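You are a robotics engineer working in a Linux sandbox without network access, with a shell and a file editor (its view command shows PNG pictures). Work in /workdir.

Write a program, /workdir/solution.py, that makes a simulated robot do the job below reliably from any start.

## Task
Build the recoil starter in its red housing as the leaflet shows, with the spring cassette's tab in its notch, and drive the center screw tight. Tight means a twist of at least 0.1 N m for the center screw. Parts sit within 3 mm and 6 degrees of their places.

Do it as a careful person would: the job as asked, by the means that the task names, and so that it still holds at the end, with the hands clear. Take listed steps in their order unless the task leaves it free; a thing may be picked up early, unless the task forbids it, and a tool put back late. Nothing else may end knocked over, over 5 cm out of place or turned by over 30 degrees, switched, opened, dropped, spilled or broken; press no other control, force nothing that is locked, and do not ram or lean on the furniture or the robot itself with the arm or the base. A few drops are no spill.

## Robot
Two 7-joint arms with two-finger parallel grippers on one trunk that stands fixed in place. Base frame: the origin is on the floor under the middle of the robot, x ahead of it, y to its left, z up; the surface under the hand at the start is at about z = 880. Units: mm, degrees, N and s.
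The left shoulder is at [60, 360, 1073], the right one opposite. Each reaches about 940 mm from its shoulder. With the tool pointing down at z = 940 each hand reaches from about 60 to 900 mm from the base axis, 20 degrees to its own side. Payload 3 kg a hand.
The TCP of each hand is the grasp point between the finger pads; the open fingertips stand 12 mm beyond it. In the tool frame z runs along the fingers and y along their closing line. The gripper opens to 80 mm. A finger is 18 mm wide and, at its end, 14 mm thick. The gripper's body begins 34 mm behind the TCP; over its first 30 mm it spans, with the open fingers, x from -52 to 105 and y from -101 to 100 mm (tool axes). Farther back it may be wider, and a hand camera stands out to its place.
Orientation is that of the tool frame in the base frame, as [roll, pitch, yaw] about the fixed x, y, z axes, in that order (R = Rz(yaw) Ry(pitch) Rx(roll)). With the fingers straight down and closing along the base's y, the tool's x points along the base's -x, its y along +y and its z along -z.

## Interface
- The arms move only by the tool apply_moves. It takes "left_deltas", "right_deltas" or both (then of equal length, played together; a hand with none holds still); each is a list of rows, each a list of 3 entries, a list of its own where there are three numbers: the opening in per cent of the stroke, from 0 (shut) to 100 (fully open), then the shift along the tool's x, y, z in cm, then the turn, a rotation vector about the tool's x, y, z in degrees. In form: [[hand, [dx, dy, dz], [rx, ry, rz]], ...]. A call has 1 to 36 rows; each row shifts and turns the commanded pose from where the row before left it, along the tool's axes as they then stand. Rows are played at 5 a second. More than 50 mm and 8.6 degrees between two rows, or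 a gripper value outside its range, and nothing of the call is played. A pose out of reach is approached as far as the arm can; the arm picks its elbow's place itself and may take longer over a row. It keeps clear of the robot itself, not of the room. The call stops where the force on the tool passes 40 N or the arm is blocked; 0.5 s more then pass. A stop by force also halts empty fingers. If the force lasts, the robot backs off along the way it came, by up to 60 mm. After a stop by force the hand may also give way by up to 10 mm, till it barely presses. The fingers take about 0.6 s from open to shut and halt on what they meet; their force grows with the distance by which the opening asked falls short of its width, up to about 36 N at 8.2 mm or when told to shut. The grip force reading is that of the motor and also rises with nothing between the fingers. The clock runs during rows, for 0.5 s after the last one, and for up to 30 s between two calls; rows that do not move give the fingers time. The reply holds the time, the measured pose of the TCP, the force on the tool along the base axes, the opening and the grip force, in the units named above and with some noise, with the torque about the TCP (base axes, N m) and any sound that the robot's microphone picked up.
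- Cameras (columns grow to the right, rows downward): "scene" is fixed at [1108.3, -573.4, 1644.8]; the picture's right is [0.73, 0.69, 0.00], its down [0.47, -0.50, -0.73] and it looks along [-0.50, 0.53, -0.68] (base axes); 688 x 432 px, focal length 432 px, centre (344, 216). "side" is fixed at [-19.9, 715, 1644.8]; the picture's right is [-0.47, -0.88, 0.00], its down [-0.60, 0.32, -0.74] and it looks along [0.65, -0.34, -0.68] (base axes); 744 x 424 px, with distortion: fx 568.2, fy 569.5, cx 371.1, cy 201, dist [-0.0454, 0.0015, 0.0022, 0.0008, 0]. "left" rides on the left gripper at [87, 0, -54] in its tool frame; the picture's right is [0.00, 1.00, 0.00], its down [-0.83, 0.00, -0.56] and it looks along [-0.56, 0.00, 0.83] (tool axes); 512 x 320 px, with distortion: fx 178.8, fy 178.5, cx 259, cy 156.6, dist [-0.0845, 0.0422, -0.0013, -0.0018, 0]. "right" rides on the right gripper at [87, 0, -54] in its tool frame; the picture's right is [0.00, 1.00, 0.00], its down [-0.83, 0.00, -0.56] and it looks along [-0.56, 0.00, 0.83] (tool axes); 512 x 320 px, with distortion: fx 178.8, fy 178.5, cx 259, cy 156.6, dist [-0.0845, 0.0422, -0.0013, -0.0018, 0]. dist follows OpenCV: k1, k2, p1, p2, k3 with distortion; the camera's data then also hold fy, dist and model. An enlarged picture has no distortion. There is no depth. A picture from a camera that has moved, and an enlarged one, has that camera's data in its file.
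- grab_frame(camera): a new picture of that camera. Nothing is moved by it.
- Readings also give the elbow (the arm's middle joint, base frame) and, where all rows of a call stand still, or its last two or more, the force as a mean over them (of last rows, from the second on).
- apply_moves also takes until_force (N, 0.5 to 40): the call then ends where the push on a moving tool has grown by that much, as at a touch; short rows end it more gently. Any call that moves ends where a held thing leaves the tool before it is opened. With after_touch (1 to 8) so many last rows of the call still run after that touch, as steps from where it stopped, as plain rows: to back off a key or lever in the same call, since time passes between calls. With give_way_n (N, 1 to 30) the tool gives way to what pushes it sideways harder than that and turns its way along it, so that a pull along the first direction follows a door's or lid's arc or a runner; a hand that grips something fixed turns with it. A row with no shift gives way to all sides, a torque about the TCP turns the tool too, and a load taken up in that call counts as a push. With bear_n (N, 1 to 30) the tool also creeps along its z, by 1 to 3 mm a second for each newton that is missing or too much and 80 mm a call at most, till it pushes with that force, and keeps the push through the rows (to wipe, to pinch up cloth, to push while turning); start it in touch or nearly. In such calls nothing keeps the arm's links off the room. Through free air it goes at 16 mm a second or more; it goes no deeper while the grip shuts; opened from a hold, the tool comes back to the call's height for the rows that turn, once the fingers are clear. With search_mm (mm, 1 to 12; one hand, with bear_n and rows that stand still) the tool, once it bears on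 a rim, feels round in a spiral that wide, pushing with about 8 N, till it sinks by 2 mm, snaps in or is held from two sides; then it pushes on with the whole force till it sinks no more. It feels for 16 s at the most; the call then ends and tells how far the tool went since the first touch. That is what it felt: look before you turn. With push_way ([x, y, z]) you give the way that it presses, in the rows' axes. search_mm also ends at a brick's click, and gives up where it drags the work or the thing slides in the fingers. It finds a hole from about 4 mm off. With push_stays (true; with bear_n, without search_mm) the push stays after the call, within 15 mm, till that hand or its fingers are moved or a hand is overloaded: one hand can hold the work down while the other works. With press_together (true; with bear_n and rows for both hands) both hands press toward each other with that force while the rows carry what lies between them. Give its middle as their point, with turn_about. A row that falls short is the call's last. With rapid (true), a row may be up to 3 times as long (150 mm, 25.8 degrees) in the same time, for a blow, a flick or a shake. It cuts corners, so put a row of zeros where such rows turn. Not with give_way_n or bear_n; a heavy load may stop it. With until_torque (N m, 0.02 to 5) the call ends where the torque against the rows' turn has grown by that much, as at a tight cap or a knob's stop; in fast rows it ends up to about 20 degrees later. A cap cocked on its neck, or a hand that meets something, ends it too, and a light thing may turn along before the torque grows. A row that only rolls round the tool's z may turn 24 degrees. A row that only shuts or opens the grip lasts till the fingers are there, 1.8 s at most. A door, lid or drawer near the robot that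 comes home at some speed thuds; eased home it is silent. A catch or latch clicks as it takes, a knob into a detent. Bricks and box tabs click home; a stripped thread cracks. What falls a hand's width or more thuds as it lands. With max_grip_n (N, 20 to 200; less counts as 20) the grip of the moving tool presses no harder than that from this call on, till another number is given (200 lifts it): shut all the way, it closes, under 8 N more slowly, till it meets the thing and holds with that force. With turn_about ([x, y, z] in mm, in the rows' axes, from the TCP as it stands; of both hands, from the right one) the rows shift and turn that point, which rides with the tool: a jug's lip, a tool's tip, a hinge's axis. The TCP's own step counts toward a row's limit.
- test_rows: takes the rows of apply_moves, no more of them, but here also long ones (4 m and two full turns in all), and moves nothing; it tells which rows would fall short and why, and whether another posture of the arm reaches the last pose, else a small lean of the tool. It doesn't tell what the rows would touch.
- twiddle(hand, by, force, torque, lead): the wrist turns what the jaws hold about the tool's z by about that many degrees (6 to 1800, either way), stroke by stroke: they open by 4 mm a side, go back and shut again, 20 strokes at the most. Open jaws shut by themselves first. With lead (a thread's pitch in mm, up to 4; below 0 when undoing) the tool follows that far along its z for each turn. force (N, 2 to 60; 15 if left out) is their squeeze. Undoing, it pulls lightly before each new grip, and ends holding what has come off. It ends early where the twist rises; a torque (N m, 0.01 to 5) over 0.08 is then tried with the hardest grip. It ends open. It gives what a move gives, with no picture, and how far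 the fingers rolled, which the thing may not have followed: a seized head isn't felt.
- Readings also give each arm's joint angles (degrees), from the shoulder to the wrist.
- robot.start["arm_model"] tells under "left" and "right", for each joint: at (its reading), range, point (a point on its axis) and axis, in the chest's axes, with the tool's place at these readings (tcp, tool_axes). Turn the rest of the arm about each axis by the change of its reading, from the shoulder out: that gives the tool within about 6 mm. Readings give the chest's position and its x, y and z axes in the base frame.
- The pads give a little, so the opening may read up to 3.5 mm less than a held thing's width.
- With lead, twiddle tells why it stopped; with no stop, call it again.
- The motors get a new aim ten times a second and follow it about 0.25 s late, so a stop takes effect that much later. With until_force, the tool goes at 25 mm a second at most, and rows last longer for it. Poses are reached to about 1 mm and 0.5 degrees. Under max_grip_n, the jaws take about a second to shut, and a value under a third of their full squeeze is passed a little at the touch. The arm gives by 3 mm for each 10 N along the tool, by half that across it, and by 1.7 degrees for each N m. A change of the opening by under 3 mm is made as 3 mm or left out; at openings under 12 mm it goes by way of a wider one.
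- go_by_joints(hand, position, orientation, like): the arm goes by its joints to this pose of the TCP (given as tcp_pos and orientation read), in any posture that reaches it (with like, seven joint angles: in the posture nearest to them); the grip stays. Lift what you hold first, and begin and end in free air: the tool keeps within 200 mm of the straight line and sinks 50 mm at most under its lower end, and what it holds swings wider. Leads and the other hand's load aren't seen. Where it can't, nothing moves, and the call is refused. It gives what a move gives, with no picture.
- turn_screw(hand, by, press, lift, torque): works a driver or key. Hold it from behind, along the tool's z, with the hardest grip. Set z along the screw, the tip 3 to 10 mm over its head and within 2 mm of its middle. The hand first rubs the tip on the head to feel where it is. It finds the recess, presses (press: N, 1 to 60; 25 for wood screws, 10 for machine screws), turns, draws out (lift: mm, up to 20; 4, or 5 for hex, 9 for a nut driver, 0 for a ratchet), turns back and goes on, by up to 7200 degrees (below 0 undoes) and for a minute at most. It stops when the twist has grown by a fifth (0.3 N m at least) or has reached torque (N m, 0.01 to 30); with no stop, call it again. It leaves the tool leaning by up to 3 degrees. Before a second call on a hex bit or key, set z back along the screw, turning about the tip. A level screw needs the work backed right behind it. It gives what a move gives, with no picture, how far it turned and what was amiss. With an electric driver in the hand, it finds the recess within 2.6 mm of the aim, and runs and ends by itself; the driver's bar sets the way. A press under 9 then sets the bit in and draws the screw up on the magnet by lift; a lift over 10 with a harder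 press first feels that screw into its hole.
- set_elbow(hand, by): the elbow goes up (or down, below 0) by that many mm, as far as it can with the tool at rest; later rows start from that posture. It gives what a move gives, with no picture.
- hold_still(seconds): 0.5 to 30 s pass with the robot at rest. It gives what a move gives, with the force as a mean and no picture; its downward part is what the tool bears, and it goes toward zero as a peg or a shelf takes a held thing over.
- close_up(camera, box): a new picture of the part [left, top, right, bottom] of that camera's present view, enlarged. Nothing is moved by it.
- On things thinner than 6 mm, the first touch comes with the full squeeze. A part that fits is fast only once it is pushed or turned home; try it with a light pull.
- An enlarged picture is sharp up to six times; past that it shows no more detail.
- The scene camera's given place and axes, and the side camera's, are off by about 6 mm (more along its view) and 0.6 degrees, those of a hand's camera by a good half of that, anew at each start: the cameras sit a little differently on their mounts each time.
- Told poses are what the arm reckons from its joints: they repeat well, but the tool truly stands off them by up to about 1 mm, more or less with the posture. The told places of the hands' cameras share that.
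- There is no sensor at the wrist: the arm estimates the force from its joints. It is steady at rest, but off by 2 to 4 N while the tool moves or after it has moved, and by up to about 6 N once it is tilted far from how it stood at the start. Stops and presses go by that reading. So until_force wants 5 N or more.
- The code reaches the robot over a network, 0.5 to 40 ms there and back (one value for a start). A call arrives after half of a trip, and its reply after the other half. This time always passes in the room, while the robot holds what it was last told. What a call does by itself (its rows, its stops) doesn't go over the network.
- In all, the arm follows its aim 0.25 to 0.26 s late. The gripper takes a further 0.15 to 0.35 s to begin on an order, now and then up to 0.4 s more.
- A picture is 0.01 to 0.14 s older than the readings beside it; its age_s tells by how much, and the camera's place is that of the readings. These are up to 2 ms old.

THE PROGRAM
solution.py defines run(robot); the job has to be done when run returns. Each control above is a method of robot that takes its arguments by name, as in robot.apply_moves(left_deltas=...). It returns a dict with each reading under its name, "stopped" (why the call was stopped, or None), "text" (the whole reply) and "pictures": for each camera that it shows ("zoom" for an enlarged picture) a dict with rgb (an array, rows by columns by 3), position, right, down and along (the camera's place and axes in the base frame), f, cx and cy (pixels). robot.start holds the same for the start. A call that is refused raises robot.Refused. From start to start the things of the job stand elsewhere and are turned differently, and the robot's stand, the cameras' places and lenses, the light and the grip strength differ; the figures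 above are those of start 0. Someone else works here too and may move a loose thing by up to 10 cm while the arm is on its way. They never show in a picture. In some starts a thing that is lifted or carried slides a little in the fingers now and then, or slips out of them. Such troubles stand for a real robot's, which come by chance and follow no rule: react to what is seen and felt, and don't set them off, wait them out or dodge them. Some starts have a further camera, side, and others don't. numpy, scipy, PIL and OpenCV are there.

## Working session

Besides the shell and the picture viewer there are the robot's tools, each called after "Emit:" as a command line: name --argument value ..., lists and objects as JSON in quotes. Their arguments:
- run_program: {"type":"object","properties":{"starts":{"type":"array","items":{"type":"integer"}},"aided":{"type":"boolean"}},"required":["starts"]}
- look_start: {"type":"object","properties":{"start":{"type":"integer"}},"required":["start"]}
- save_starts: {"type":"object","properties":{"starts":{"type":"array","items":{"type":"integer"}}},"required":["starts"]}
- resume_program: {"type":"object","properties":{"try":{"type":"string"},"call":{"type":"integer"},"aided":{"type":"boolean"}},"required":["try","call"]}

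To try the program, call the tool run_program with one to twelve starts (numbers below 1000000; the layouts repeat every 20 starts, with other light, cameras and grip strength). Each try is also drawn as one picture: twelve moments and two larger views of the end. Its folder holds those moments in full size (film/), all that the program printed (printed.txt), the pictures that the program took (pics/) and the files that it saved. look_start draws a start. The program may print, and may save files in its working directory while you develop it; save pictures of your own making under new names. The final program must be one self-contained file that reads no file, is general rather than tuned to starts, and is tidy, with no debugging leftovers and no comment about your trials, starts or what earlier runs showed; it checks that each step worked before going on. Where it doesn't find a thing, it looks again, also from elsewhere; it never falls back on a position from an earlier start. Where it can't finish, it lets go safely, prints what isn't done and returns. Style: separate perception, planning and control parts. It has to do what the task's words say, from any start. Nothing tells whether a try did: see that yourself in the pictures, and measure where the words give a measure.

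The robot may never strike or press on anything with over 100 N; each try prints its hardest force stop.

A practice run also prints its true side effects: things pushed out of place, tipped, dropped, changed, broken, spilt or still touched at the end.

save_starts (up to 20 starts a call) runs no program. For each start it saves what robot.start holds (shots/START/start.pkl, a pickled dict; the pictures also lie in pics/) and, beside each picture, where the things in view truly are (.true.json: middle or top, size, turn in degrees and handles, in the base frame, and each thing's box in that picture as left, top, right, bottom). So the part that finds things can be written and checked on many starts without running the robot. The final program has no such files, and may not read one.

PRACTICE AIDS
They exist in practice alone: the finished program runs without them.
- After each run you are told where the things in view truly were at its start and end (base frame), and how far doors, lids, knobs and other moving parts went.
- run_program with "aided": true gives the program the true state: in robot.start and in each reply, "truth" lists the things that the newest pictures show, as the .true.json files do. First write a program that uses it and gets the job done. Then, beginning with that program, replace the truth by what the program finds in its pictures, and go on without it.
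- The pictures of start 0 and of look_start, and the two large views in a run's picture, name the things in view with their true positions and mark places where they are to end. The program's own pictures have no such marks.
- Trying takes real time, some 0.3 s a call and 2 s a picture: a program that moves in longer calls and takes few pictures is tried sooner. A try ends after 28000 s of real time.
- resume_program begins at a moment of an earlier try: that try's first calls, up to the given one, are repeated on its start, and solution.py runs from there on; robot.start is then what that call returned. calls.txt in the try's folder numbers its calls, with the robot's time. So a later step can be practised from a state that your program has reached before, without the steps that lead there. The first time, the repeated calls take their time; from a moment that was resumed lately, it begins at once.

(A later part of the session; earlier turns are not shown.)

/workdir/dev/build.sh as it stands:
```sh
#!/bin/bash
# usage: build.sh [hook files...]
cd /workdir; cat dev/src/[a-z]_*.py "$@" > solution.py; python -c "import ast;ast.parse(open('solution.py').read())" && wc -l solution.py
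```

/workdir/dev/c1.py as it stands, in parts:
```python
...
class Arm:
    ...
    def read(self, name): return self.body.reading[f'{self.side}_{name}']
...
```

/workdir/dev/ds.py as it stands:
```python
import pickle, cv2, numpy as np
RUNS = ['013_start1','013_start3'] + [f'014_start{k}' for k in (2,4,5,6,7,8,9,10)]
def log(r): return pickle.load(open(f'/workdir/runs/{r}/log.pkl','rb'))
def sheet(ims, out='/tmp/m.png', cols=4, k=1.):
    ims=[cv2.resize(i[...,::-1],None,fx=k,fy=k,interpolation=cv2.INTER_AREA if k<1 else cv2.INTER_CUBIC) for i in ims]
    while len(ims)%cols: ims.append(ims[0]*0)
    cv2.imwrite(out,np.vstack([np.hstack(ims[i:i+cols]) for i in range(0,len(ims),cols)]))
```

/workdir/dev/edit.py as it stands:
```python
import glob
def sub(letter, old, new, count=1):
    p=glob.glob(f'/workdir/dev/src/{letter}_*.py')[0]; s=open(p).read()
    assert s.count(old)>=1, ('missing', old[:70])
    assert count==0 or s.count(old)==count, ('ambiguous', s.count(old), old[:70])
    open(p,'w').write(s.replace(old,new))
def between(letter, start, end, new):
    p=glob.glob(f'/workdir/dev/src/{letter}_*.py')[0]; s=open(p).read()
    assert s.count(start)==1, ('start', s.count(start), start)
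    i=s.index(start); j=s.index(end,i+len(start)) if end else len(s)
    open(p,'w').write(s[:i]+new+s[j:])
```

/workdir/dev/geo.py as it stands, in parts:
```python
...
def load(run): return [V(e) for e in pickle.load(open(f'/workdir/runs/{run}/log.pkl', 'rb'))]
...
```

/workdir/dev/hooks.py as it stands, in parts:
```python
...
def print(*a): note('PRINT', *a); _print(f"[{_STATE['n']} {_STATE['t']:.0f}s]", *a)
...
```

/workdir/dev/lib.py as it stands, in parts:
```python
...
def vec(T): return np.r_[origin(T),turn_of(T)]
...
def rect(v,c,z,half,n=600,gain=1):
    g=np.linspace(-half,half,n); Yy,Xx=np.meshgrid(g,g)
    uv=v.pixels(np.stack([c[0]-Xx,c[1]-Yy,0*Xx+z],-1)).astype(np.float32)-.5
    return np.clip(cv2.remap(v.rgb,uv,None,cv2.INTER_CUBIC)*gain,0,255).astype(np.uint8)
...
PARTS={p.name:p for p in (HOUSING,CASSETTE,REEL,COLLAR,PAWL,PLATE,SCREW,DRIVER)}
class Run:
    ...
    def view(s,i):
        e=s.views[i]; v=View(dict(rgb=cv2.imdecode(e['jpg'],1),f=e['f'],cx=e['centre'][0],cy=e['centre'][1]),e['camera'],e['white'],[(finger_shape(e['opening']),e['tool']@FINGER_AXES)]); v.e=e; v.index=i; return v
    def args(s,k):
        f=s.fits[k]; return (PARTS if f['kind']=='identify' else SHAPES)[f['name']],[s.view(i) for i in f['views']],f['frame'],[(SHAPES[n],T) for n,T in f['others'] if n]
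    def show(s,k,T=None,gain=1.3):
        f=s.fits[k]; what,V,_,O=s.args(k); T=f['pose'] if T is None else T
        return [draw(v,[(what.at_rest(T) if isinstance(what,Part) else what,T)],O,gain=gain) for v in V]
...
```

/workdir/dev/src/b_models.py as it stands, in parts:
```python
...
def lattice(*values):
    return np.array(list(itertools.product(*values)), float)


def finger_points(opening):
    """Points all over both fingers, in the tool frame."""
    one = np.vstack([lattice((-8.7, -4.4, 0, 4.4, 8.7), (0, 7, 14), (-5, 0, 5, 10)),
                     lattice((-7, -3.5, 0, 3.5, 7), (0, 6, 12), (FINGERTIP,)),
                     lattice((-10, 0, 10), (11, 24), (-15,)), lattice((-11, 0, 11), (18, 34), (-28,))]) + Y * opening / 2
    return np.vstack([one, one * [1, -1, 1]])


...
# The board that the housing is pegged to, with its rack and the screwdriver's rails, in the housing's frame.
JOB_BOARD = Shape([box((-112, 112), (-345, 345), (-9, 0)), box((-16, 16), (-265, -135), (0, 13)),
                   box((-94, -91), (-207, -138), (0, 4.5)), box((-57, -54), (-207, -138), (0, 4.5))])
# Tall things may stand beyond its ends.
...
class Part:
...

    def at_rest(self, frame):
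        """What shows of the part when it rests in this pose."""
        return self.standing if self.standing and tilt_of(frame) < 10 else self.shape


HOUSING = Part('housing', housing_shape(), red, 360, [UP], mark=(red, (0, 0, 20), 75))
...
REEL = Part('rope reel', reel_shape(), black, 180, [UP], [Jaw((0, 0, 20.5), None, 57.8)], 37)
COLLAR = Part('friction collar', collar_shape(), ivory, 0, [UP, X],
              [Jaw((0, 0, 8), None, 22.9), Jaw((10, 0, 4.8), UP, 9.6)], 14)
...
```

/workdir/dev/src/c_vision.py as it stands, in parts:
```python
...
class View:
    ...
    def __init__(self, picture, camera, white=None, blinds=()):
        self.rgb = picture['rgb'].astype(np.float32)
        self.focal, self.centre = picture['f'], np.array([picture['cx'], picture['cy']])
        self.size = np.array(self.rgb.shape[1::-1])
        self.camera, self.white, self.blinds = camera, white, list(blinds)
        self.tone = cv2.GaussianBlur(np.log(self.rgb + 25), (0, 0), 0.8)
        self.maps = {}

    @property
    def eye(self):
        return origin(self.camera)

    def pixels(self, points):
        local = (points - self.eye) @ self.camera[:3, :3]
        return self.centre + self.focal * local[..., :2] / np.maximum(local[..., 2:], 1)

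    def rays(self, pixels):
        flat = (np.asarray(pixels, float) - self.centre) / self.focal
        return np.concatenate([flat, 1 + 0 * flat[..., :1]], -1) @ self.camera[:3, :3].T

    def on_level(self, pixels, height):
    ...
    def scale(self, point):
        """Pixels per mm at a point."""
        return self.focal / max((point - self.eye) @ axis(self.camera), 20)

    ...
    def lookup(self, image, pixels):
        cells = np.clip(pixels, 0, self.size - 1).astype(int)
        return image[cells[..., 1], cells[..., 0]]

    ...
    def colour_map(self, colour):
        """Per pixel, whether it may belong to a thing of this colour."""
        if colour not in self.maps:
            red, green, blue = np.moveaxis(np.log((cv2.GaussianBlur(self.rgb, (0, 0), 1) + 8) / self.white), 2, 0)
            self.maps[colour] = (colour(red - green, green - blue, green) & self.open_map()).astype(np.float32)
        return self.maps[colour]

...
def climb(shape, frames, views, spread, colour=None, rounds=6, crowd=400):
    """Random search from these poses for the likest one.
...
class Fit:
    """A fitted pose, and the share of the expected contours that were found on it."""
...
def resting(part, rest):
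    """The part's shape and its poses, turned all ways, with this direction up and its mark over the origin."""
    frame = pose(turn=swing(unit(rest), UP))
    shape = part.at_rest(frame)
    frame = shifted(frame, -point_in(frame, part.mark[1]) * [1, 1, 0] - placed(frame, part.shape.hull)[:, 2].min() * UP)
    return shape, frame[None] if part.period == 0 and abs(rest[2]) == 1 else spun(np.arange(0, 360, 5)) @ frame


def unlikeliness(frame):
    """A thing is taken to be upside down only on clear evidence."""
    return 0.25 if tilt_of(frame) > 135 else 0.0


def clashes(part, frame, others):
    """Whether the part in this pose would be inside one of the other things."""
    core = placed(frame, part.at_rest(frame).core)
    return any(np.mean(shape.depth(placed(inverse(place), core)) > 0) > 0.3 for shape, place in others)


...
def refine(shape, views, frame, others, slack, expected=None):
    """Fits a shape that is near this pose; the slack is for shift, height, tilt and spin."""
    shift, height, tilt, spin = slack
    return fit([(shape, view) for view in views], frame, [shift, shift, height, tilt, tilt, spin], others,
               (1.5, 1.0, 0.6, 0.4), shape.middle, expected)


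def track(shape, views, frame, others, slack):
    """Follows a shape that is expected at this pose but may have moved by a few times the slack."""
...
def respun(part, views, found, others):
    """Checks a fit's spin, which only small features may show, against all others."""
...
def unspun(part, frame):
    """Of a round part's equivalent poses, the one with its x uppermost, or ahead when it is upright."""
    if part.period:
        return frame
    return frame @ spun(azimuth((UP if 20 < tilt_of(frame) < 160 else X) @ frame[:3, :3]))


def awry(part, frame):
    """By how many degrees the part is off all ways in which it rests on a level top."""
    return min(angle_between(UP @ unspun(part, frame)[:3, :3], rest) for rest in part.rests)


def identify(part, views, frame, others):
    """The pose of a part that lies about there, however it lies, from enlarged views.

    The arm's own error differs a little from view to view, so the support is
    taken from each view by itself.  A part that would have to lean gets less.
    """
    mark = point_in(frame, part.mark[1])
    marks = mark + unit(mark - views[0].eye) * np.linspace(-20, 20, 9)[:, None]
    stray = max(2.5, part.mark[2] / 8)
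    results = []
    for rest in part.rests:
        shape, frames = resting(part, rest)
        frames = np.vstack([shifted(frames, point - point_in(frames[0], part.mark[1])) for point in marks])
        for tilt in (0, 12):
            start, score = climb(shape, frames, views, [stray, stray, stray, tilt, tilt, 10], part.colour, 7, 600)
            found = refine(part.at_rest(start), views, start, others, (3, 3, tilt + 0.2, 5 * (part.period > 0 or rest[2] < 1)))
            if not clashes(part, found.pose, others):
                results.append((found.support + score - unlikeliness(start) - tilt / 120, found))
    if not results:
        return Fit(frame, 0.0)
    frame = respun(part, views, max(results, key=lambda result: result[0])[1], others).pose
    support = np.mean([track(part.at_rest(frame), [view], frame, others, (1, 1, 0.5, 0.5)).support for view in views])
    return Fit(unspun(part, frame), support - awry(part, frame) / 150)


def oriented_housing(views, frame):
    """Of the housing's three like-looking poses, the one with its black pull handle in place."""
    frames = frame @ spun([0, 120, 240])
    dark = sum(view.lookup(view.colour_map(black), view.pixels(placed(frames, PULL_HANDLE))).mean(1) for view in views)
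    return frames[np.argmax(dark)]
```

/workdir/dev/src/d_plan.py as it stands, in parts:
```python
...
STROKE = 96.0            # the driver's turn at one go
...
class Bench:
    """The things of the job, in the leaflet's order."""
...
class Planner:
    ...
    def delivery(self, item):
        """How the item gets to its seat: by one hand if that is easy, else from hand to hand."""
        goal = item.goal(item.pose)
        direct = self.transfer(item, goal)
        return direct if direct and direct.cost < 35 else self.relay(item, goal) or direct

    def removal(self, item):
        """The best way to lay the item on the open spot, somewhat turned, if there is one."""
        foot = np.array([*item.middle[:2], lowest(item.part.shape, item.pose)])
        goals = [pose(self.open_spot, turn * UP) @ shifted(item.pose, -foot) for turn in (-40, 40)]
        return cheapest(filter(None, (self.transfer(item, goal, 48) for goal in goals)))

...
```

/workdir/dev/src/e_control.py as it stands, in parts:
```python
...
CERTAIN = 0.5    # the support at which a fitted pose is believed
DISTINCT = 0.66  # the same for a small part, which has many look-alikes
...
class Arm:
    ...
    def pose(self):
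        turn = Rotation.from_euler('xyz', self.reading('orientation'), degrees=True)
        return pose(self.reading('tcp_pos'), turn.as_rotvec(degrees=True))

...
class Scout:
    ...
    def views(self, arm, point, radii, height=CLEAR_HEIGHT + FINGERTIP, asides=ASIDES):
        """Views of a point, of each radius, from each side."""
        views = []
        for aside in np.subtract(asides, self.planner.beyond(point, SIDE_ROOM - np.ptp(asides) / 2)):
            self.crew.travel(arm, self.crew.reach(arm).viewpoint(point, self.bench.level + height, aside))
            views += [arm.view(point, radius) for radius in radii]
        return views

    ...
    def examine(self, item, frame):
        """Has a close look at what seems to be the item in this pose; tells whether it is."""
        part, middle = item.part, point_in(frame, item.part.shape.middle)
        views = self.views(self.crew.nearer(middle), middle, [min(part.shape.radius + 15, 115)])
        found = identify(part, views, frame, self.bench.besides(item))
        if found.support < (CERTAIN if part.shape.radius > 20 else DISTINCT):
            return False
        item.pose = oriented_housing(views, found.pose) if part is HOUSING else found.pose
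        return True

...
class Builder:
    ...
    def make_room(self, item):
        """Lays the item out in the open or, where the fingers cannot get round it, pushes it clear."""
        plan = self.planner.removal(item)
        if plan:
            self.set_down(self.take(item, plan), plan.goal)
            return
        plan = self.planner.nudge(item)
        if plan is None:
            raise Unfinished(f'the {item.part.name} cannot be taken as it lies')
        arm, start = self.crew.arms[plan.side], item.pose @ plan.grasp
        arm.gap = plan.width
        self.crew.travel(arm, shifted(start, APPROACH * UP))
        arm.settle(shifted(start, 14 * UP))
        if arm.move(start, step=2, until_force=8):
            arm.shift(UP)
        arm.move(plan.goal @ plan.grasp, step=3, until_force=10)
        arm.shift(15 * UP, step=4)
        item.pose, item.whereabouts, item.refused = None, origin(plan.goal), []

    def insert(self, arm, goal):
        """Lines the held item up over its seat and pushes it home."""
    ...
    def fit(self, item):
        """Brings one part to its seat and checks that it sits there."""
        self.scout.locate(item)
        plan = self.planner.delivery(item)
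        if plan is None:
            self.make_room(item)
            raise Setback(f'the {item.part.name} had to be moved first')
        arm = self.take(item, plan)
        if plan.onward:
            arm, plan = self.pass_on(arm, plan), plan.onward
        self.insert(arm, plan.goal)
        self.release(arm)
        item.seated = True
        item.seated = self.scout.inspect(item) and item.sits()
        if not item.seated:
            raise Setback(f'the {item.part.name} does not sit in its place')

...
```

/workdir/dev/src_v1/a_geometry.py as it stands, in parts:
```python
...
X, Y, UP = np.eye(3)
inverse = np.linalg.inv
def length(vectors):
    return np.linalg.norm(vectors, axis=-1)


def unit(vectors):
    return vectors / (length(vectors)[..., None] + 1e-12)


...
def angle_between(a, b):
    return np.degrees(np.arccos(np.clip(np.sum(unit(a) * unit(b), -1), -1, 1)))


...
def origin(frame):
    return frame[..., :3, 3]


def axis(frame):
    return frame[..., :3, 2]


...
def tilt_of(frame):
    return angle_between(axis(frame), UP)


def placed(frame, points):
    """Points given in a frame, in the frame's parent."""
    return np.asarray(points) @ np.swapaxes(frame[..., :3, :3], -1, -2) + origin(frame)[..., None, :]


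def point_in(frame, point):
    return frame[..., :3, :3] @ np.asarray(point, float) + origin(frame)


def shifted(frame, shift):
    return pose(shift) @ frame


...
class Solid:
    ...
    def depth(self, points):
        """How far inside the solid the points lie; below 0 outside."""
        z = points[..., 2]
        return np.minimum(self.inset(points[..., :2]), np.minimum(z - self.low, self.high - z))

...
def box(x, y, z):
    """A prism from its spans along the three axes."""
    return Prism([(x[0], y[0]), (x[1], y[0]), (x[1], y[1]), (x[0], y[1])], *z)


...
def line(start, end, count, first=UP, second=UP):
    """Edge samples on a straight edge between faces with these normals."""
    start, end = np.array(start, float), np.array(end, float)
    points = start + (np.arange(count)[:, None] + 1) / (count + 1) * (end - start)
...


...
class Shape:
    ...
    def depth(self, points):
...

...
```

```bash
cd /workdir && cat > /tmp/t4.py <<'E'
exec(open('/workdir/dev/lib.py').read())
R=Run('020_start22'); ims=R.show(70)[:1]+R.show(71)+R.show(79)
from PIL import Image
# dense check of the planned hand against the things
b=Bench(); H=pose((768,-20,889))
things={'housing':(HOUSING.shape,H),'board':(JOB_BOARD,H),'reel':(REEL.shape,H@pose(15*UP)),'collar':(COLLAR.shape,H@pose(38*UP))}
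for k,g,w in((71,pose([0,-9.5,-10.5],[-69.3,69.3,69.3]),7),(79,pose([12.4,-9.4,4.5],[10.7,122,122]),9.1),(83,pose([12.4,-9.4,4.5],[-89.8,7.9,-7.9]),9.1)):
    T=R.fits[k]['pose']@g; print(vec(T),T[:3,0],T[:3,1])
    for n,(s,F) in things.items():
        d=-s.depth(placed(inverse(F)@T,finger_points(w+12))); P=lattice(np.linspace(-52,52,27),np.linspace(-100,100,51),(-34,)); e=-s.depth(placed(inverse(F)@T,P))
        print('   ',n,d.min().round(1),finger_points(w+12)[d.argmin()],e.min().round(1),P[e.argmin()])
R=Run('020_start23'); ims+=R.show(40)+R.show(100)
sheet(ims,cols=3,k=1)
E
OMP_NUM_THREADS=1 python /tmp/t4.py; sed -n 229,230p runs/020_start22/calls.txt | cut -c1-300
```

```text
[ 778.41 -137.29  902.21   75.83 -162.1    -4.24] [-0.64 -0.77 -0.  ] [-0.77  0.64  0.05]
    housing 9.5 [-11.   43.5 -28. ] 12.0 [  0.  56. -34.]
    board 0.1 [  7.  -21.5  12. ] 29.7 [ 52. -84. -34.]
    reel 25.4 [-11.   43.5 -28. ] 9.0 [-52.  68. -34.]
    collar 71.9 [-11.   43.5 -28. ] 20.1 [-52.  84. -34.]
[ 797.47 -133.42  901.97   58.61  163.35   -3.53] [-0.77  0.63 -0.12] [ 0.64  0.77 -0.  ]
    housing 9.3 [ 11.    44.55 -28.  ] 6.6 [ 52.  16. -34.]
    board 0.2 [ 7.   22.55 12.  ] 27.6 [ 52. -40. -34.]
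    reel 26.3 [ 11.    44.55 -28.  ] 10.3 [ 52.  68. -34.]
    collar 72.7 [ 11.    44.55 -28.  ] 27.7 [ 52.  68. -34.]
[ 797.89 -134.22  902.19  166.95  -59.89   10.18] [ 0.77 -0.63  0.12] [-0.64 -0.77 -0.  ]
    housing 10.1 [-11.   -44.55 -28.  ] 6.7 [-52.   0. -34.]
    board 0.4 [-7.   22.55 12.  ] 27.6 [-52.  44. -34.]
    reel 27.1 [-11.   -44.55 -28.  ] 11.0 [-52. -68. -34.]
    collar 73.6 [-11.   -44.55 -28.  ] 28.5 [-52. -68. -34.]
229 327.0 s apply_moves
230 328.1 s apply_moves
```

View /tmp/m.png

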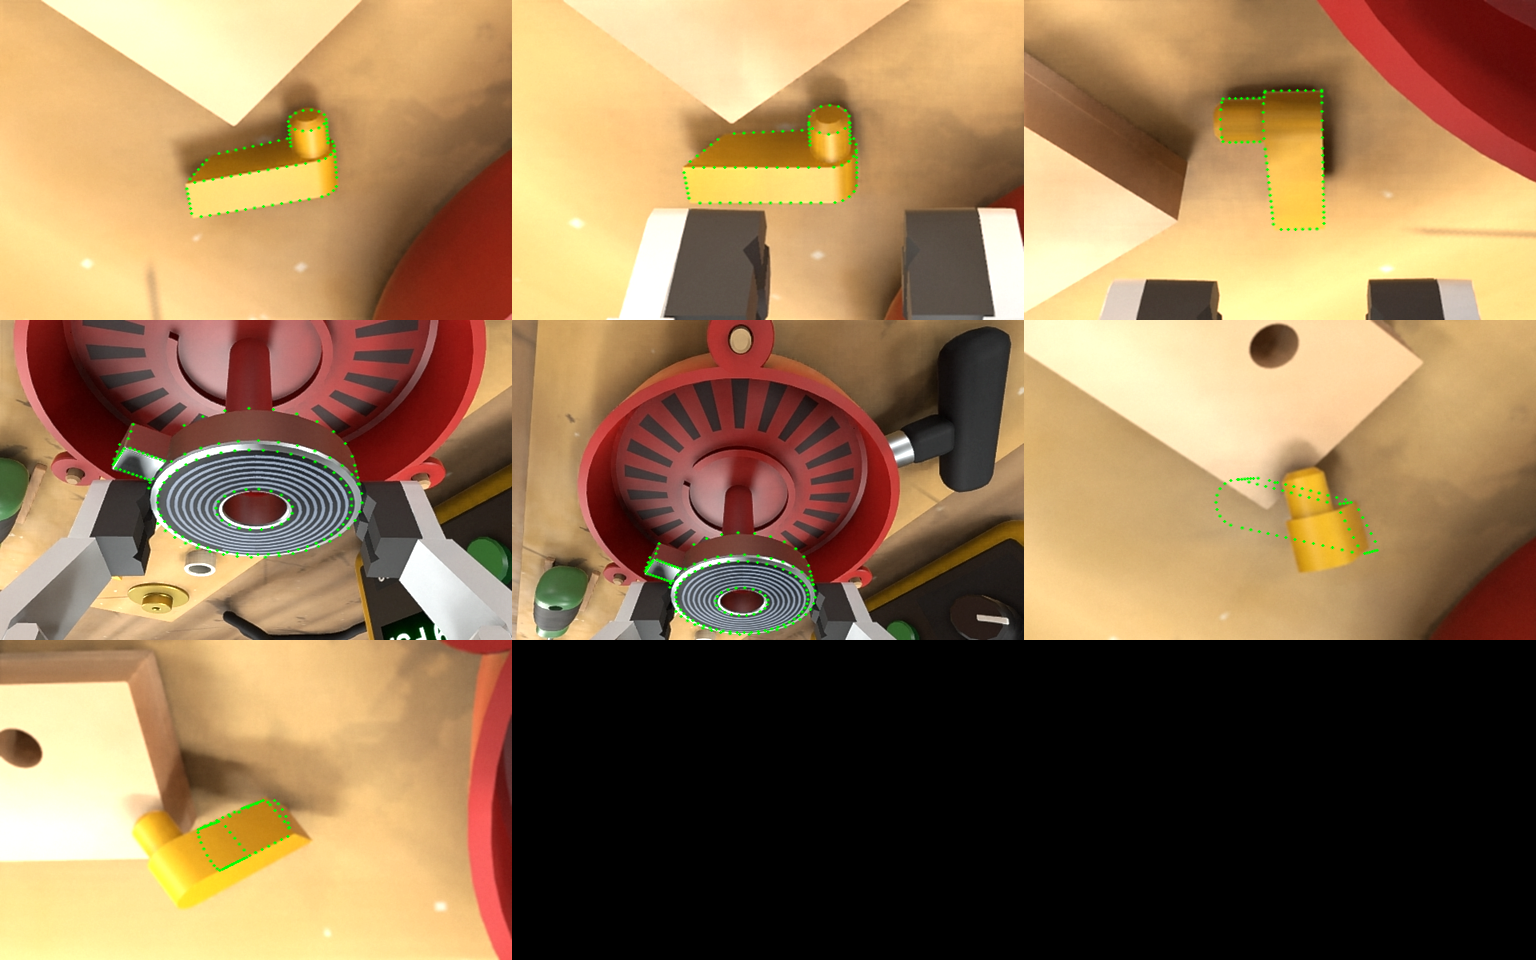

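```bash
cd /workdir && cat > /tmp/t4.py <<'E'
exec(open('/workdir/dev/lib.py').read())
R=Run('020_start23'); ims=[]
def grid(im,c,half,n):
    for x in range(int(c[0]-half)//10*10,int(c[0]+half)+10,10):
        r=int((c[0]+half-x)/(2*half)*n); cv2.line(im,(0,r),(8,r),(0,0,255),1); cv2.putText(im,str(x),(10,r+4),0,.35,(0,0,255))
    for y in range(int(c[1]-half)//10*10,int(c[1]+half)+10,10):
        r=int((c[1]+half-y)/(2*half)*n); cv2.line(im,(r,0),(r,8),(0,0,255),1); cv2.putText(im,str(y),(r-12,18),0,.3,(0,0,255))
    return im
def box_(im,c,half,n,x,y):
    cv2.rectangle(im,*[(int((c[1]+half-b)/(2*half)*n),int((c[0]+half-a)/(2*half)*n)) for a,b in zip(x,y)],(0,255,0)); return im
for i,c,h in((R.fits[100]['views'][1],(775,-160),40),(4,(768,-220),100)):
    ims.append(box_(grid(rect(R.view(i),c,902,h,700),c,h,700),c,h,700,(752,784),(-285,-155)))
sheet(ims,cols=2,k=1)
E
OMP_NUM_THREADS=1 python /tmp/t4.py; python - <<'E'
import json,glob
for t in json.load(open(glob.glob('/workdir/shots/0/pics/*scene.true.json')[0]))[:30] if isinstance(json.load(open(glob.glob('/workdir/shots/0/pics/*scene.true.json')[0])),list) else []:
    if 'board' in t['name'] or 'rack' in t['name']: print(t)
E
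```

```text
(no output)
```

View /tmp/m.png

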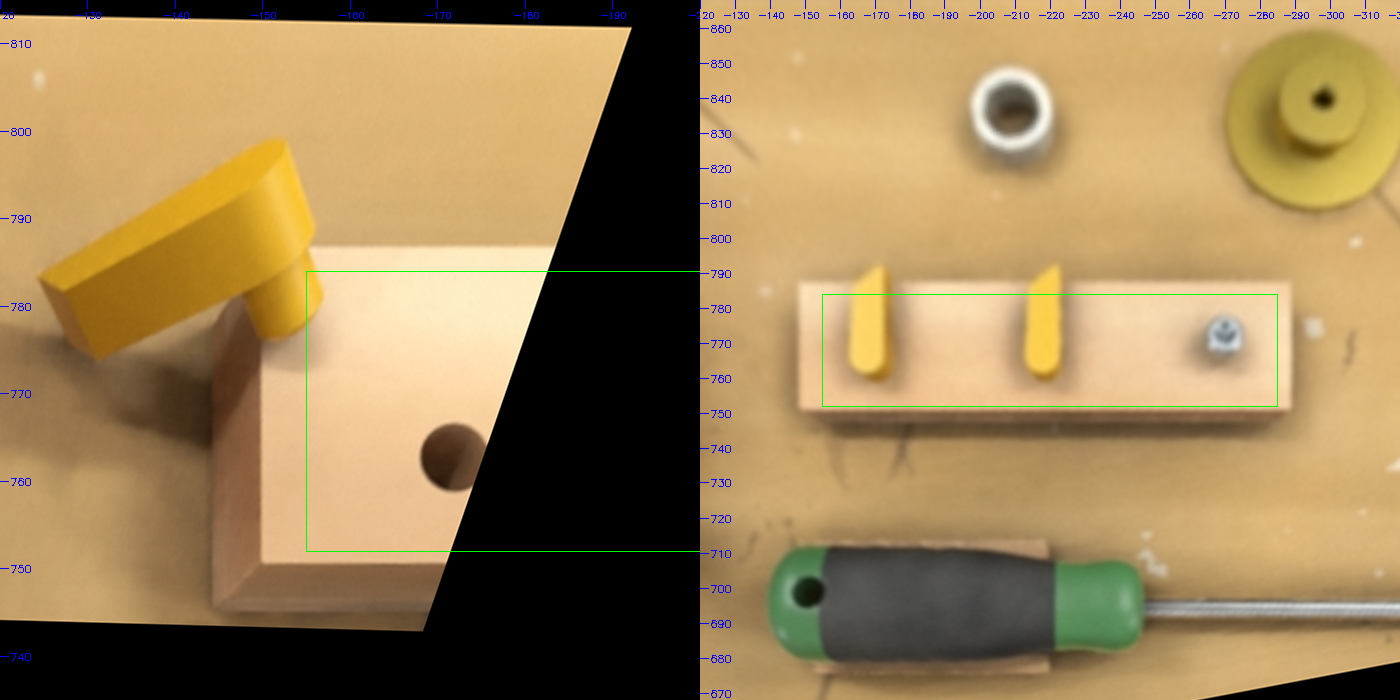

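```bash
cd /workdir && cat > /tmp/ed.py <<'E'
import sys; sys.path.insert(0,'/workdir/dev')
from edit import *
sub('b','''box((-16, 16), (-265, -135), (0, 13)),
                   box((-94, -91), (-207, -138), (0, 4.5)), box((-57, -54), (-207, -138), (0, 4.5))])''','''box((-18.5, 18.5), (-270.5, -129.5), (0, 13)),
                   box((-94, -91), (-204, -133), (0, 4.5)), box((-57, -54), (-204, -133), (0, 4.5))])''')
between('c','''def identify(''','''def oriented_housing''','''def tumbled(part, views, mark):
    """The part's poses, turned every way, about where its colour gathers near the mark in all views."""
    colour, middle, radius = part.mark
    points = mark + lattice(*[np.arange(-20, 21, 2.5)] * 3)
    masses = [cv2.GaussianBlur(view.colour_map(colour), (0, 0), 0.6 * radius * view.scale(mark)) for view in views]
    mass = np.prod([view.lookup(image, view.pixels(points)) for view, image in zip(views, masses)], 0)
    turns = Rotation.from_quat(np.random.default_rng(2).normal(size=(4000, 4))).as_rotvec(degrees=True)
    return pose(points[mass.argmax()], turns) @ pose(-np.asarray(middle))


def identify(part, views, frame, others):
    """The pose of a part that lies about there, however it lies, from enlarged views.

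    The arm's own error differs a little from view to view, so the support is
    taken from each view by itself.  A part that would have to lean gets less.
    """
    mark = point_in(frame, part.mark[1])
    marks = mark + unit(mark - views[0].eye) * np.linspace(-20, 20, 9)[:, None]
    stray = max(2.5, part.mark[2] / 8)
    seeds = [(part.shape, tumbled(part, views, mark), 12)] if part.small else []
    for rest in part.rests:
        shape, frames = resting(part, rest)
        frames = np.vstack([shifted(frames, point - point_in(frames[0], part.mark[1])) for point in marks])
        seeds += [(shape, frames, 0), (shape, frames, 12)]
    results = []
    for shape, frames, tilt in seeds:
        start, score = climb(shape, frames, views, [stray, stray, stray, tilt, tilt, 10], part.colour, 7, 600)
        found = refine(part.at_rest(start), views, start, others, (3, 3, tilt + 0.2, 5 * (part.period > 0 or tilt_of(start) > 10)))
        if not clashes(part, found.pose, others):
            results.append((found.support + score - unlikeliness(start) - tilt / 120, found))
    if not results:
        return Fit(frame, 0.0)
    frame = respun(part, views, max(results, key=lambda result: result[0])[1], others).pose
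    support = np.mean([track(part.at_rest(frame), [view], frame, others, (1, 1, 0.5, 0.5)).support for view in views])
    return Fit(unspun(part, frame), support - min(awry(part, frame), 20) / 150)


''')
sub('b','''    def at_rest(self, frame):''','''    @property
    def small(self):
        return self.shape.radius < 20

    def at_rest(self, frame):''')
sub('e','''(CERTAIN if part.shape.radius > 20 else DISTINCT)''','''(DISTINCT if part.small else CERTAIN)''')
sub('e','''        plan = self.planner.delivery(item)
        if plan is None:''','''        plan = self.planner.delivery(item)
        if plan is None or (plan.onward and len(item.refused) > 1):''')
sub('e','''        plan = self.planner.removal(item)
        if plan:''','''        plan = len(item.refused) < 2 and self.planner.removal(item)
        if plan:''')
E
python /tmp/ed.py; cat > /tmp/t4.py <<'E'
import sys; half=int(sys.argv[1])
exec(open('/workdir/dev/lib.py').read())
import time
names=[os.path.basename(p) for p in sorted(glob.glob('runs/01[7-9]_*')+glob.glob('runs/020*'))][half::2]
for name in names:
    R=Run(name); out=[]
    for k,f in enumerate(R.fits):
        if f['kind']=='identify' and PARTS[f['name']].small:
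            part,V,fr,O=R.args(k); t=time.time(); r=identify(part,V,fr,O)
            d=length(point_in(r.pose,part.mark[1])-point_in(f['pose'],part.mark[1])); a=angle_between(axis(r.pose),axis(f['pose']))
            if f['support']<.66 or d>1.5 or a>4 or r.support<.7: out.append(f"#{k} {f['name'][-5:]} {f['support']:.2f}>{r.support:.2f}"+(f' {origin(r.pose).round()} t{tilt_of(r.pose):.0f}' if r.support>.55 else ''))
    print(name,'; '.join(out),'%.1f'%(time.time()-t),flush=True)
E
(OMP_NUM_THREADS=1 python /tmp/t4.py 0 > /tmp/o1 2>&1 &  OMP_NUM_THREADS=1 python /tmp/t4.py 1 > /tmp/o2 2>&1; wait; cat /tmp/o1 /tmp/o2)
```

```text
017_start11 #6 pawl 0.19>0.54; #7 pawl 0.24>0.20; #9 screw 0.00>0.30; #10 screw 0.41>0.39; #11 screw 0.44>0.47; #12 ollar 0.37>0.24; #13 ollar 0.58>0.55; #14 ollar 0.39>0.34; #15 ollar 0.49>0.36; #16 ollar 0.38>0.24; #18 pawl 0.60>0.59 [948. -67. 885.] t65; #19 pawl 0.39>0.43; #20 pawl 0.55>0.45; #21 pawl 0.56>0.49 1.8
018_start13 #26 screw 0.49>0.49 1.1
018_start15 #26 screw 0.59>0.59 [758. 252. 898.] t0 1.1
018_start17 #26 screw 0.11>0.33 1.3
019_start20 #23 ollar 0.31>0.34; #29 screw 0.42>0.42 1.3
020_start22 #26 screw 0.32>0.38; #54 ollar 0.02>0.02 2.1
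017_start12 #8 screw 0.00>0.33; #9 screw 0.36>0.34; #11 ollar 0.43>0.35; #12 ollar 0.58>0.58 [ 693. -324.  899.] t119; #13 ollar 0.39>0.25; #14 ollar 0.42>0.49; #15 pawl 0.64>0.59 [949. -73. 883.] t65; #16 pawl 0.50>0.42; #17 pawl 0.06>0.22; #18 pawl 0.60>0.39; #19 pawl 0.37>0.36; #20 screw 0.24>0.10; #21 screw 0.30>0.49; #22 screw 0.00>0.00; #23 screw 0.30>0.26; #24 screw 0.46>0.42 1.1
018_start14 #24 screw 0.00>0.39 1.1
018_start16 #26 screw 0.32>0.32; #29 screw 0.43>0.43; #32 screw 0.46>0.46; #35 screw 0.54>0.54 1.1
018_start18 #26 screw 0.17>0.33 1.2
019_start21 #24 screw 0.00>0.00 1.2
020_start23 #26 screw 0.07>0.32; #29 screw 0.52>0.52; #32 screw 0.48>0.48; #100 pawl 0.17>0.70 [ 779. -147.  910.] t54; #103 pawl 0.25>0.25; #106 pawl 0.13>0.30; #109 pawl 0.33>0.33; #112 pawl 0.08>0.57 [ 780. -147.  909.] t57; #115 pawl 0.21>0.75 [ 779. -147.  909.] t54; #118 pawl 0.02>0.17; #121 pawl 0.21>0.28; #124 pawl 0.11>0.72 [ 779. -147.  910.] t54; #127 pawl 0.25>0.22; #130 pawl 0.13>0.30; #133 pawl 0.30>0.76 [ 780. -147.  910.] t54 2.0
```

```bash
cd /workdir && cat > dev/brief.sh <<'E'
#!/bin/bash
# usage: brief.sh RUN : events after each drop, in short
grep -E "DROPPED|PRINT|PASSED|RELAY|NUDGE|REMOVAL|DONE|Traceback|Error|SITS.*False|STROKE" /workdir/runs/$1/events.txt | grep -v "DONE find\|DONE fit the \(spring\|rope\)" | sed -E "s/np.float64//g; s/'starter pawl', //g; s/\[[-0-9., ]{25,}\]//g; s/ +/ /g; s/Trying again: //" | cut -c1-${2:-170}
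E
chmod +x dev/brief.sh; sed "s/{DROPS}/{'pawl', 'center screw'}/" dev/drops.py > /tmp/x.py; dev/build.sh dev/hooks.py /tmp/x.py
```

```text
1953 solution.py
```

Emit:
run_program --starts '[22,23,24,25]' --aided true

```text
start 22: the program ran to its end; ended at 1293 s after 733 calls; force stops 0; side effects: none; picture: runs/021_start22/film.png
truly, at the start (base frame, mm): spring cassette middle [785.0, 268.0, 894.0], turned -35.0 degrees; rope reel middle [768.0, 162.0, 902.0], turned -70.0 degrees; starter pawl middle [772.0, -172.0, 902.0], turned -90.0 degrees; starter pawl middle [772.0, -220.0, 902.0], turned -90.0 degrees; friction collar middle [838.0, -210.0, 894.0], turned -90.0 degrees; friction plate middle [840.0, -300.0, 894.0], turned -90.0 degrees; center screw middle [768.0, -270.0, 902.0], turned -90.0 degrees; cross screwdriver middle [694.0, -248.0, 904.0], turned -90.0 degrees; starter job board middle [768.0, -20.0, 903.0], turned -90.0 degrees; starter housing middle [777.0, -1.0, 915.0], turned -90.0 degrees
truly, at the end (base frame, mm): spring cassette middle [764.0, -20.0, 899.0], turned -91.0 degrees; rope reel middle [768.0, -20.0, 917.0], turned -92.0 degrees; starter pawl middle [767.0, -1.0, 927.0], turned 88.0 degrees; starter pawl middle [770.0, -39.0, 927.0], turned -91.0 degrees; friction collar middle [768.0, -20.0, 932.0], turned -121.0 degrees; friction plate middle [769.0, -20.0, 943.0], turned -70.0 degrees; cross screwdriver middle [695.0, -247.0, 904.0], turned -90.0 degrees; starter leaflet middle [719.0, 631.0, 1013.0], turned -70.0 degrees; maple block middle [770.0, -590.0, 915.0], turned 100.0 degrees; starter job board middle [769.0, -20.0, 903.0], turned -90.0 degrees; starter housing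 middle [778.0, -1.0, 915.0], turned -91.0 degrees
truly, parts that move: measuring drawer slides from 0 (shut) to 352 (open) mm: 0 at the start, 0 to 0 on the way, 0 at the end; spanners drawer slides from 0 (shut) to 352 (open) mm: 0 at the start, 0 to 0 on the way, 0 at the end; tire inflator pressure dial turns from 0 (shut) to 120 (open) degrees: 0 at the start, 0 to 0 on the way, 0 at the end; tire inflator start button slides from 0 (shut) to 4 (open) mm: -0 at the start, -0 to -0 on the way, -0 at the end; locks drawer slides from 0 (shut) to 352 (open) mm: 0 at the start, 0 to 0 on the way, 0 at the end
[205 321s] Trying again: the pawl had to be moved first.
[231 364s] Trying again: the pawl had to be moved first.
[249 402s] Trying again: the pawl slipped out of the fingers.
[343 562s] Trying again: the pawl had to be moved first.
[425 675s] Trying again: the pawl does not sit in its place.
[513 795s] Trying again: the center screw slipped out of the fingers.
[559 877s] Trying again: the center screw had to be moved first.
[732 1290s] built

start 23: the program ran to its end; ended at 470 s after 300 calls; force stops 14, the hardest at 53 N; side effects: none; picture: runs/021_start23/film.png
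truly, at the start (base frame, mm): spring cassette middle [785.0, 268.0, 894.0], turned -35.0 degrees; rope reel middle [768.0, 162.0, 902.0], turned -70.0 degrees; starter pawl middle [772.0, -172.0, 902.0], turned -90.0 degrees; starter pawl middle [772.0, -220.0, 902.0], turned -90.0 degrees; friction collar middle [838.0, -210.0, 894.0], turned -90.0 degrees; friction plate middle [840.0, -300.0, 894.0], turned -90.0 degrees; center screw middle [768.0, -270.0, 902.0], turned -90.0 degrees; cross screwdriver middle [694.0, -248.0, 904.0], turned -90.0 degrees; maple block middle [770.0, -590.0, 915.0], turned 100.0 degrees; starter housing middle [777.0, -1.0, 915.0], turned -90.0 degrees; starter job board middle [768.0, -20.0, 903.0], turned -90.0 degrees
truly, at the end (base frame, mm): spring cassette middle [764.0, -19.0, 899.0], turned -91.0 degrees; rope reel middle [768.0, -19.0, 917.0], turned -91.0 degrees; starter pawl middle [700.0, -110.0, 894.0], turned -89.0 degrees; starter pawl middle [773.0, -219.0, 902.0], turned -90.0 degrees; friction collar middle [768.0, -19.0, 932.0], turned -120.0 degrees; friction plate middle [840.0, -299.0, 894.0], turned -90.0 degrees; center screw middle [768.0, -269.0, 902.0], turned -90.0 degrees; cross screwdriver middle [694.0, -247.0, 904.0], turned -90.0 degrees; starter leaflet middle [636.0, 622.0, 1013.0], turned -59.0 degrees; maple block middle [770.0, -590.0, 915.0], turned 100.0 degrees; starter job board middle [768.0, -19.0, 903.0], turned -90.0 degrees; starter housing middle [777.0, 0.0, 915.0], turned -90.0 degrees
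truly, parts that move: measuring drawer slides from 0 (shut) to 352 (open) mm: 0 at the start, 0 to 0 on the way, 0 at the end; spanners drawer slides from 0 (shut) to 352 (open) mm: 0 at the start, 0 to 0 on the way, 0 at the end; tire inflator pressure dial turns from 0 (shut) to 120 (open) degrees: 0 at the start, 0 to 0 on the way, 0 at the end; tire inflator start button slides from 0 (shut) to 4 (open) mm: -0 at the start, -0 to -0 on the way, -0 at the end; locks drawer slides from 0 (shut) to 352 (open) mm: 0 at the start, 0 to 0 on the way, 0 at the end
[226 350s] Trying again: the pawl had to be moved first.
[242 373s] Trying again: the right hand did not get to its place.
[256 396s] Trying again: the right hand did not get to its place.
[270 419s] Trying again: the right hand did not get to its place.
[284 443s] Trying again: the right hand did not get to its place.
[298 466s] Trying again: the right hand did not get to its place.
[298 466s] STOPPED too many attempts went wrong

start 24: the program ran to its end; ended at 1014 s after 583 calls; force stops 0; side effects: none; picture: runs/021_start24/film.png
truly, at the start (base frame, mm): spring cassette middle [785.0, 268.0, 894.0], turned -35.0 degrees; rope reel middle [768.0, 162.0, 902.0], turned -70.0 degrees; starter pawl middle [772.0, -172.0, 902.0], turned -90.0 degrees; starter pawl middle [772.0, -220.0, 902.0], turned -90.0 degrees; friction collar middle [838.0, -210.0, 894.0], turned -90.0 degrees; friction plate middle [840.0, -300.0, 894.0], turned -90.0 degrees; center screw middle [768.0, -270.0, 902.0], turned -90.0 degrees; starter housing middle [777.0, -1.0, 915.0], turned -90.0 degrees; starter job board middle [768.0, -20.0, 903.0], turned -90.0 degrees; cross screwdriver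 middle [694.0, -248.0, 904.0], turned -90.0 degrees; tire inflator pressure dial middle [922.0, 5.0, 940.0], turned to 0.0 degrees (shut 0.0, open 120.0)
truly, at the end (base frame, mm): spring cassette middle [764.0, -20.0, 899.0], turned -91.0 degrees; rope reel middle [768.0, -20.0, 917.0], turned -91.0 degrees; starter pawl middle [770.0, -39.0, 927.0], turned -92.0 degrees; starter pawl middle [766.0, -1.0, 927.0], turned 90.0 degrees; friction collar middle [768.0, -20.0, 932.0], turned -121.0 degrees; friction plate middle [768.0, -20.0, 943.0], turned -91.0 degrees; center screw middle [768.0, -20.0, 943.0], turned -157.0 degrees; cross screwdriver middle [694.0, -247.0, 904.0], turned -90.0 degrees; starter leaflet middle [703.0, 628.0, 1013.0], turned -78.0 degrees; maple block middle [770.0, -590.0, 915.0], turned 100.0 degrees; starter job board middle [768.0, -20.0, 903.0], turned -90.0 degrees; starter housing middle [777.0, -1.0, 915.0], turned -91.0 degrees
truly, parts that move: tire inflator pressure dial turns from 0 (shut) to 120 (open) degrees: 0 at the start, 0 to 0 on the way, 0 at the end; measuring drawer slides from 0 (shut) to 352 (open) mm: 0 at the start, 0 to 0 on the way, 0 at the end; spanners drawer slides from 0 (shut) to 352 (open) mm: 0 at the start, 0 to 0 on the way, 0 at the end; tire inflator start button slides from 0 (shut) to 4 (open) mm: -0 at the start, -0 to -0 on the way, -0 at the end; locks drawer slides from 0 (shut) to 352 (open) mm: 0 at the start, 0 to 0 on the way, 0 at the end
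[289 446s] Trying again: the pawl had to be moved first.
[493 889s] Trying again: the fingers did not get a hold on the screwdriver.
[582 1011s] built

start 25: the program ran to its end; ended at 325 s after 206 calls; force stops 0; side effects: none; picture: runs/021_start25/film.png
truly, at the start (base frame, mm): spring cassette middle [785.0, 268.0, 894.0], turned -35.0 degrees; rope reel middle [768.0, 162.0, 902.0], turned -70.0 degrees; starter pawl middle [772.0, -172.0, 902.0], turned -90.0 degrees; starter pawl middle [772.0, -220.0, 902.0], turned -90.0 degrees; friction collar middle [838.0, -210.0, 894.0], turned -90.0 degrees; friction plate middle [840.0, -300.0, 894.0], turned -90.0 degrees; cross screwdriver middle [694.0, -248.0, 904.0], turned -90.0 degrees; starter housing middle [777.0, -1.0, 915.0], turned -90.0 degrees; starter job board middle [768.0, -20.0, 903.0], turned -90.0 degrees
truly, at the end (base frame, mm): spring cassette middle [764.0, -20.0, 899.0], turned -90.0 degrees; rope reel middle [768.0, -20.0, 917.0], turned -90.0 degrees; starter pawl middle [762.0, -76.0, 919.0], turned 28.0 degrees; starter pawl middle [772.0, -220.0, 902.0], turned -90.0 degrees; friction collar middle [768.0, -20.0, 932.0], turned -120.0 degrees; friction plate middle [840.0, -300.0, 894.0], turned -90.0 degrees; cross screwdriver middle [694.0, -248.0, 904.0], turned -90.0 degrees; starter leaflet middle [622.0, 631.0, 1013.0], turned -78.0 degrees; maple block middle [770.0, -590.0, 915.0], turned 100.0 degrees; starter job board middle [768.0, -20.0, 903.0], turned -90.0 degrees; starter housing middle [777.0, -1.0, 915.0], turned -90.0 degrees
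truly, parts that move: measuring drawer slides from 0 (shut) to 352 (open) mm: 0 at the start, 0 to 0 on the way, 0 at the end; spanners drawer slides from 0 (shut) to 352 (open) mm: 0 at the start, 0 to 0 on the way, 0 at the end; tire inflator pressure dial turns from 0 (shut) to 120 (open) degrees: 0 at the start, 0 to 0 on the way, 0 at the end; tire inflator start button slides from 0 (shut) to 4 (open) mm: -0 at the start, -0 to -0 on the way, -0 at the end; locks drawer slides from 0 (shut) to 352 (open) mm: 0 at the start, 0 to 0 on the way, 0 at the end; bronze bushing slides from 0 (shut) to 17 (open) mm: 0 at the start, 0 to 0 on the way, 0 at the end
[205 302s] STOPPED the pawl cannot be taken as it lies
```

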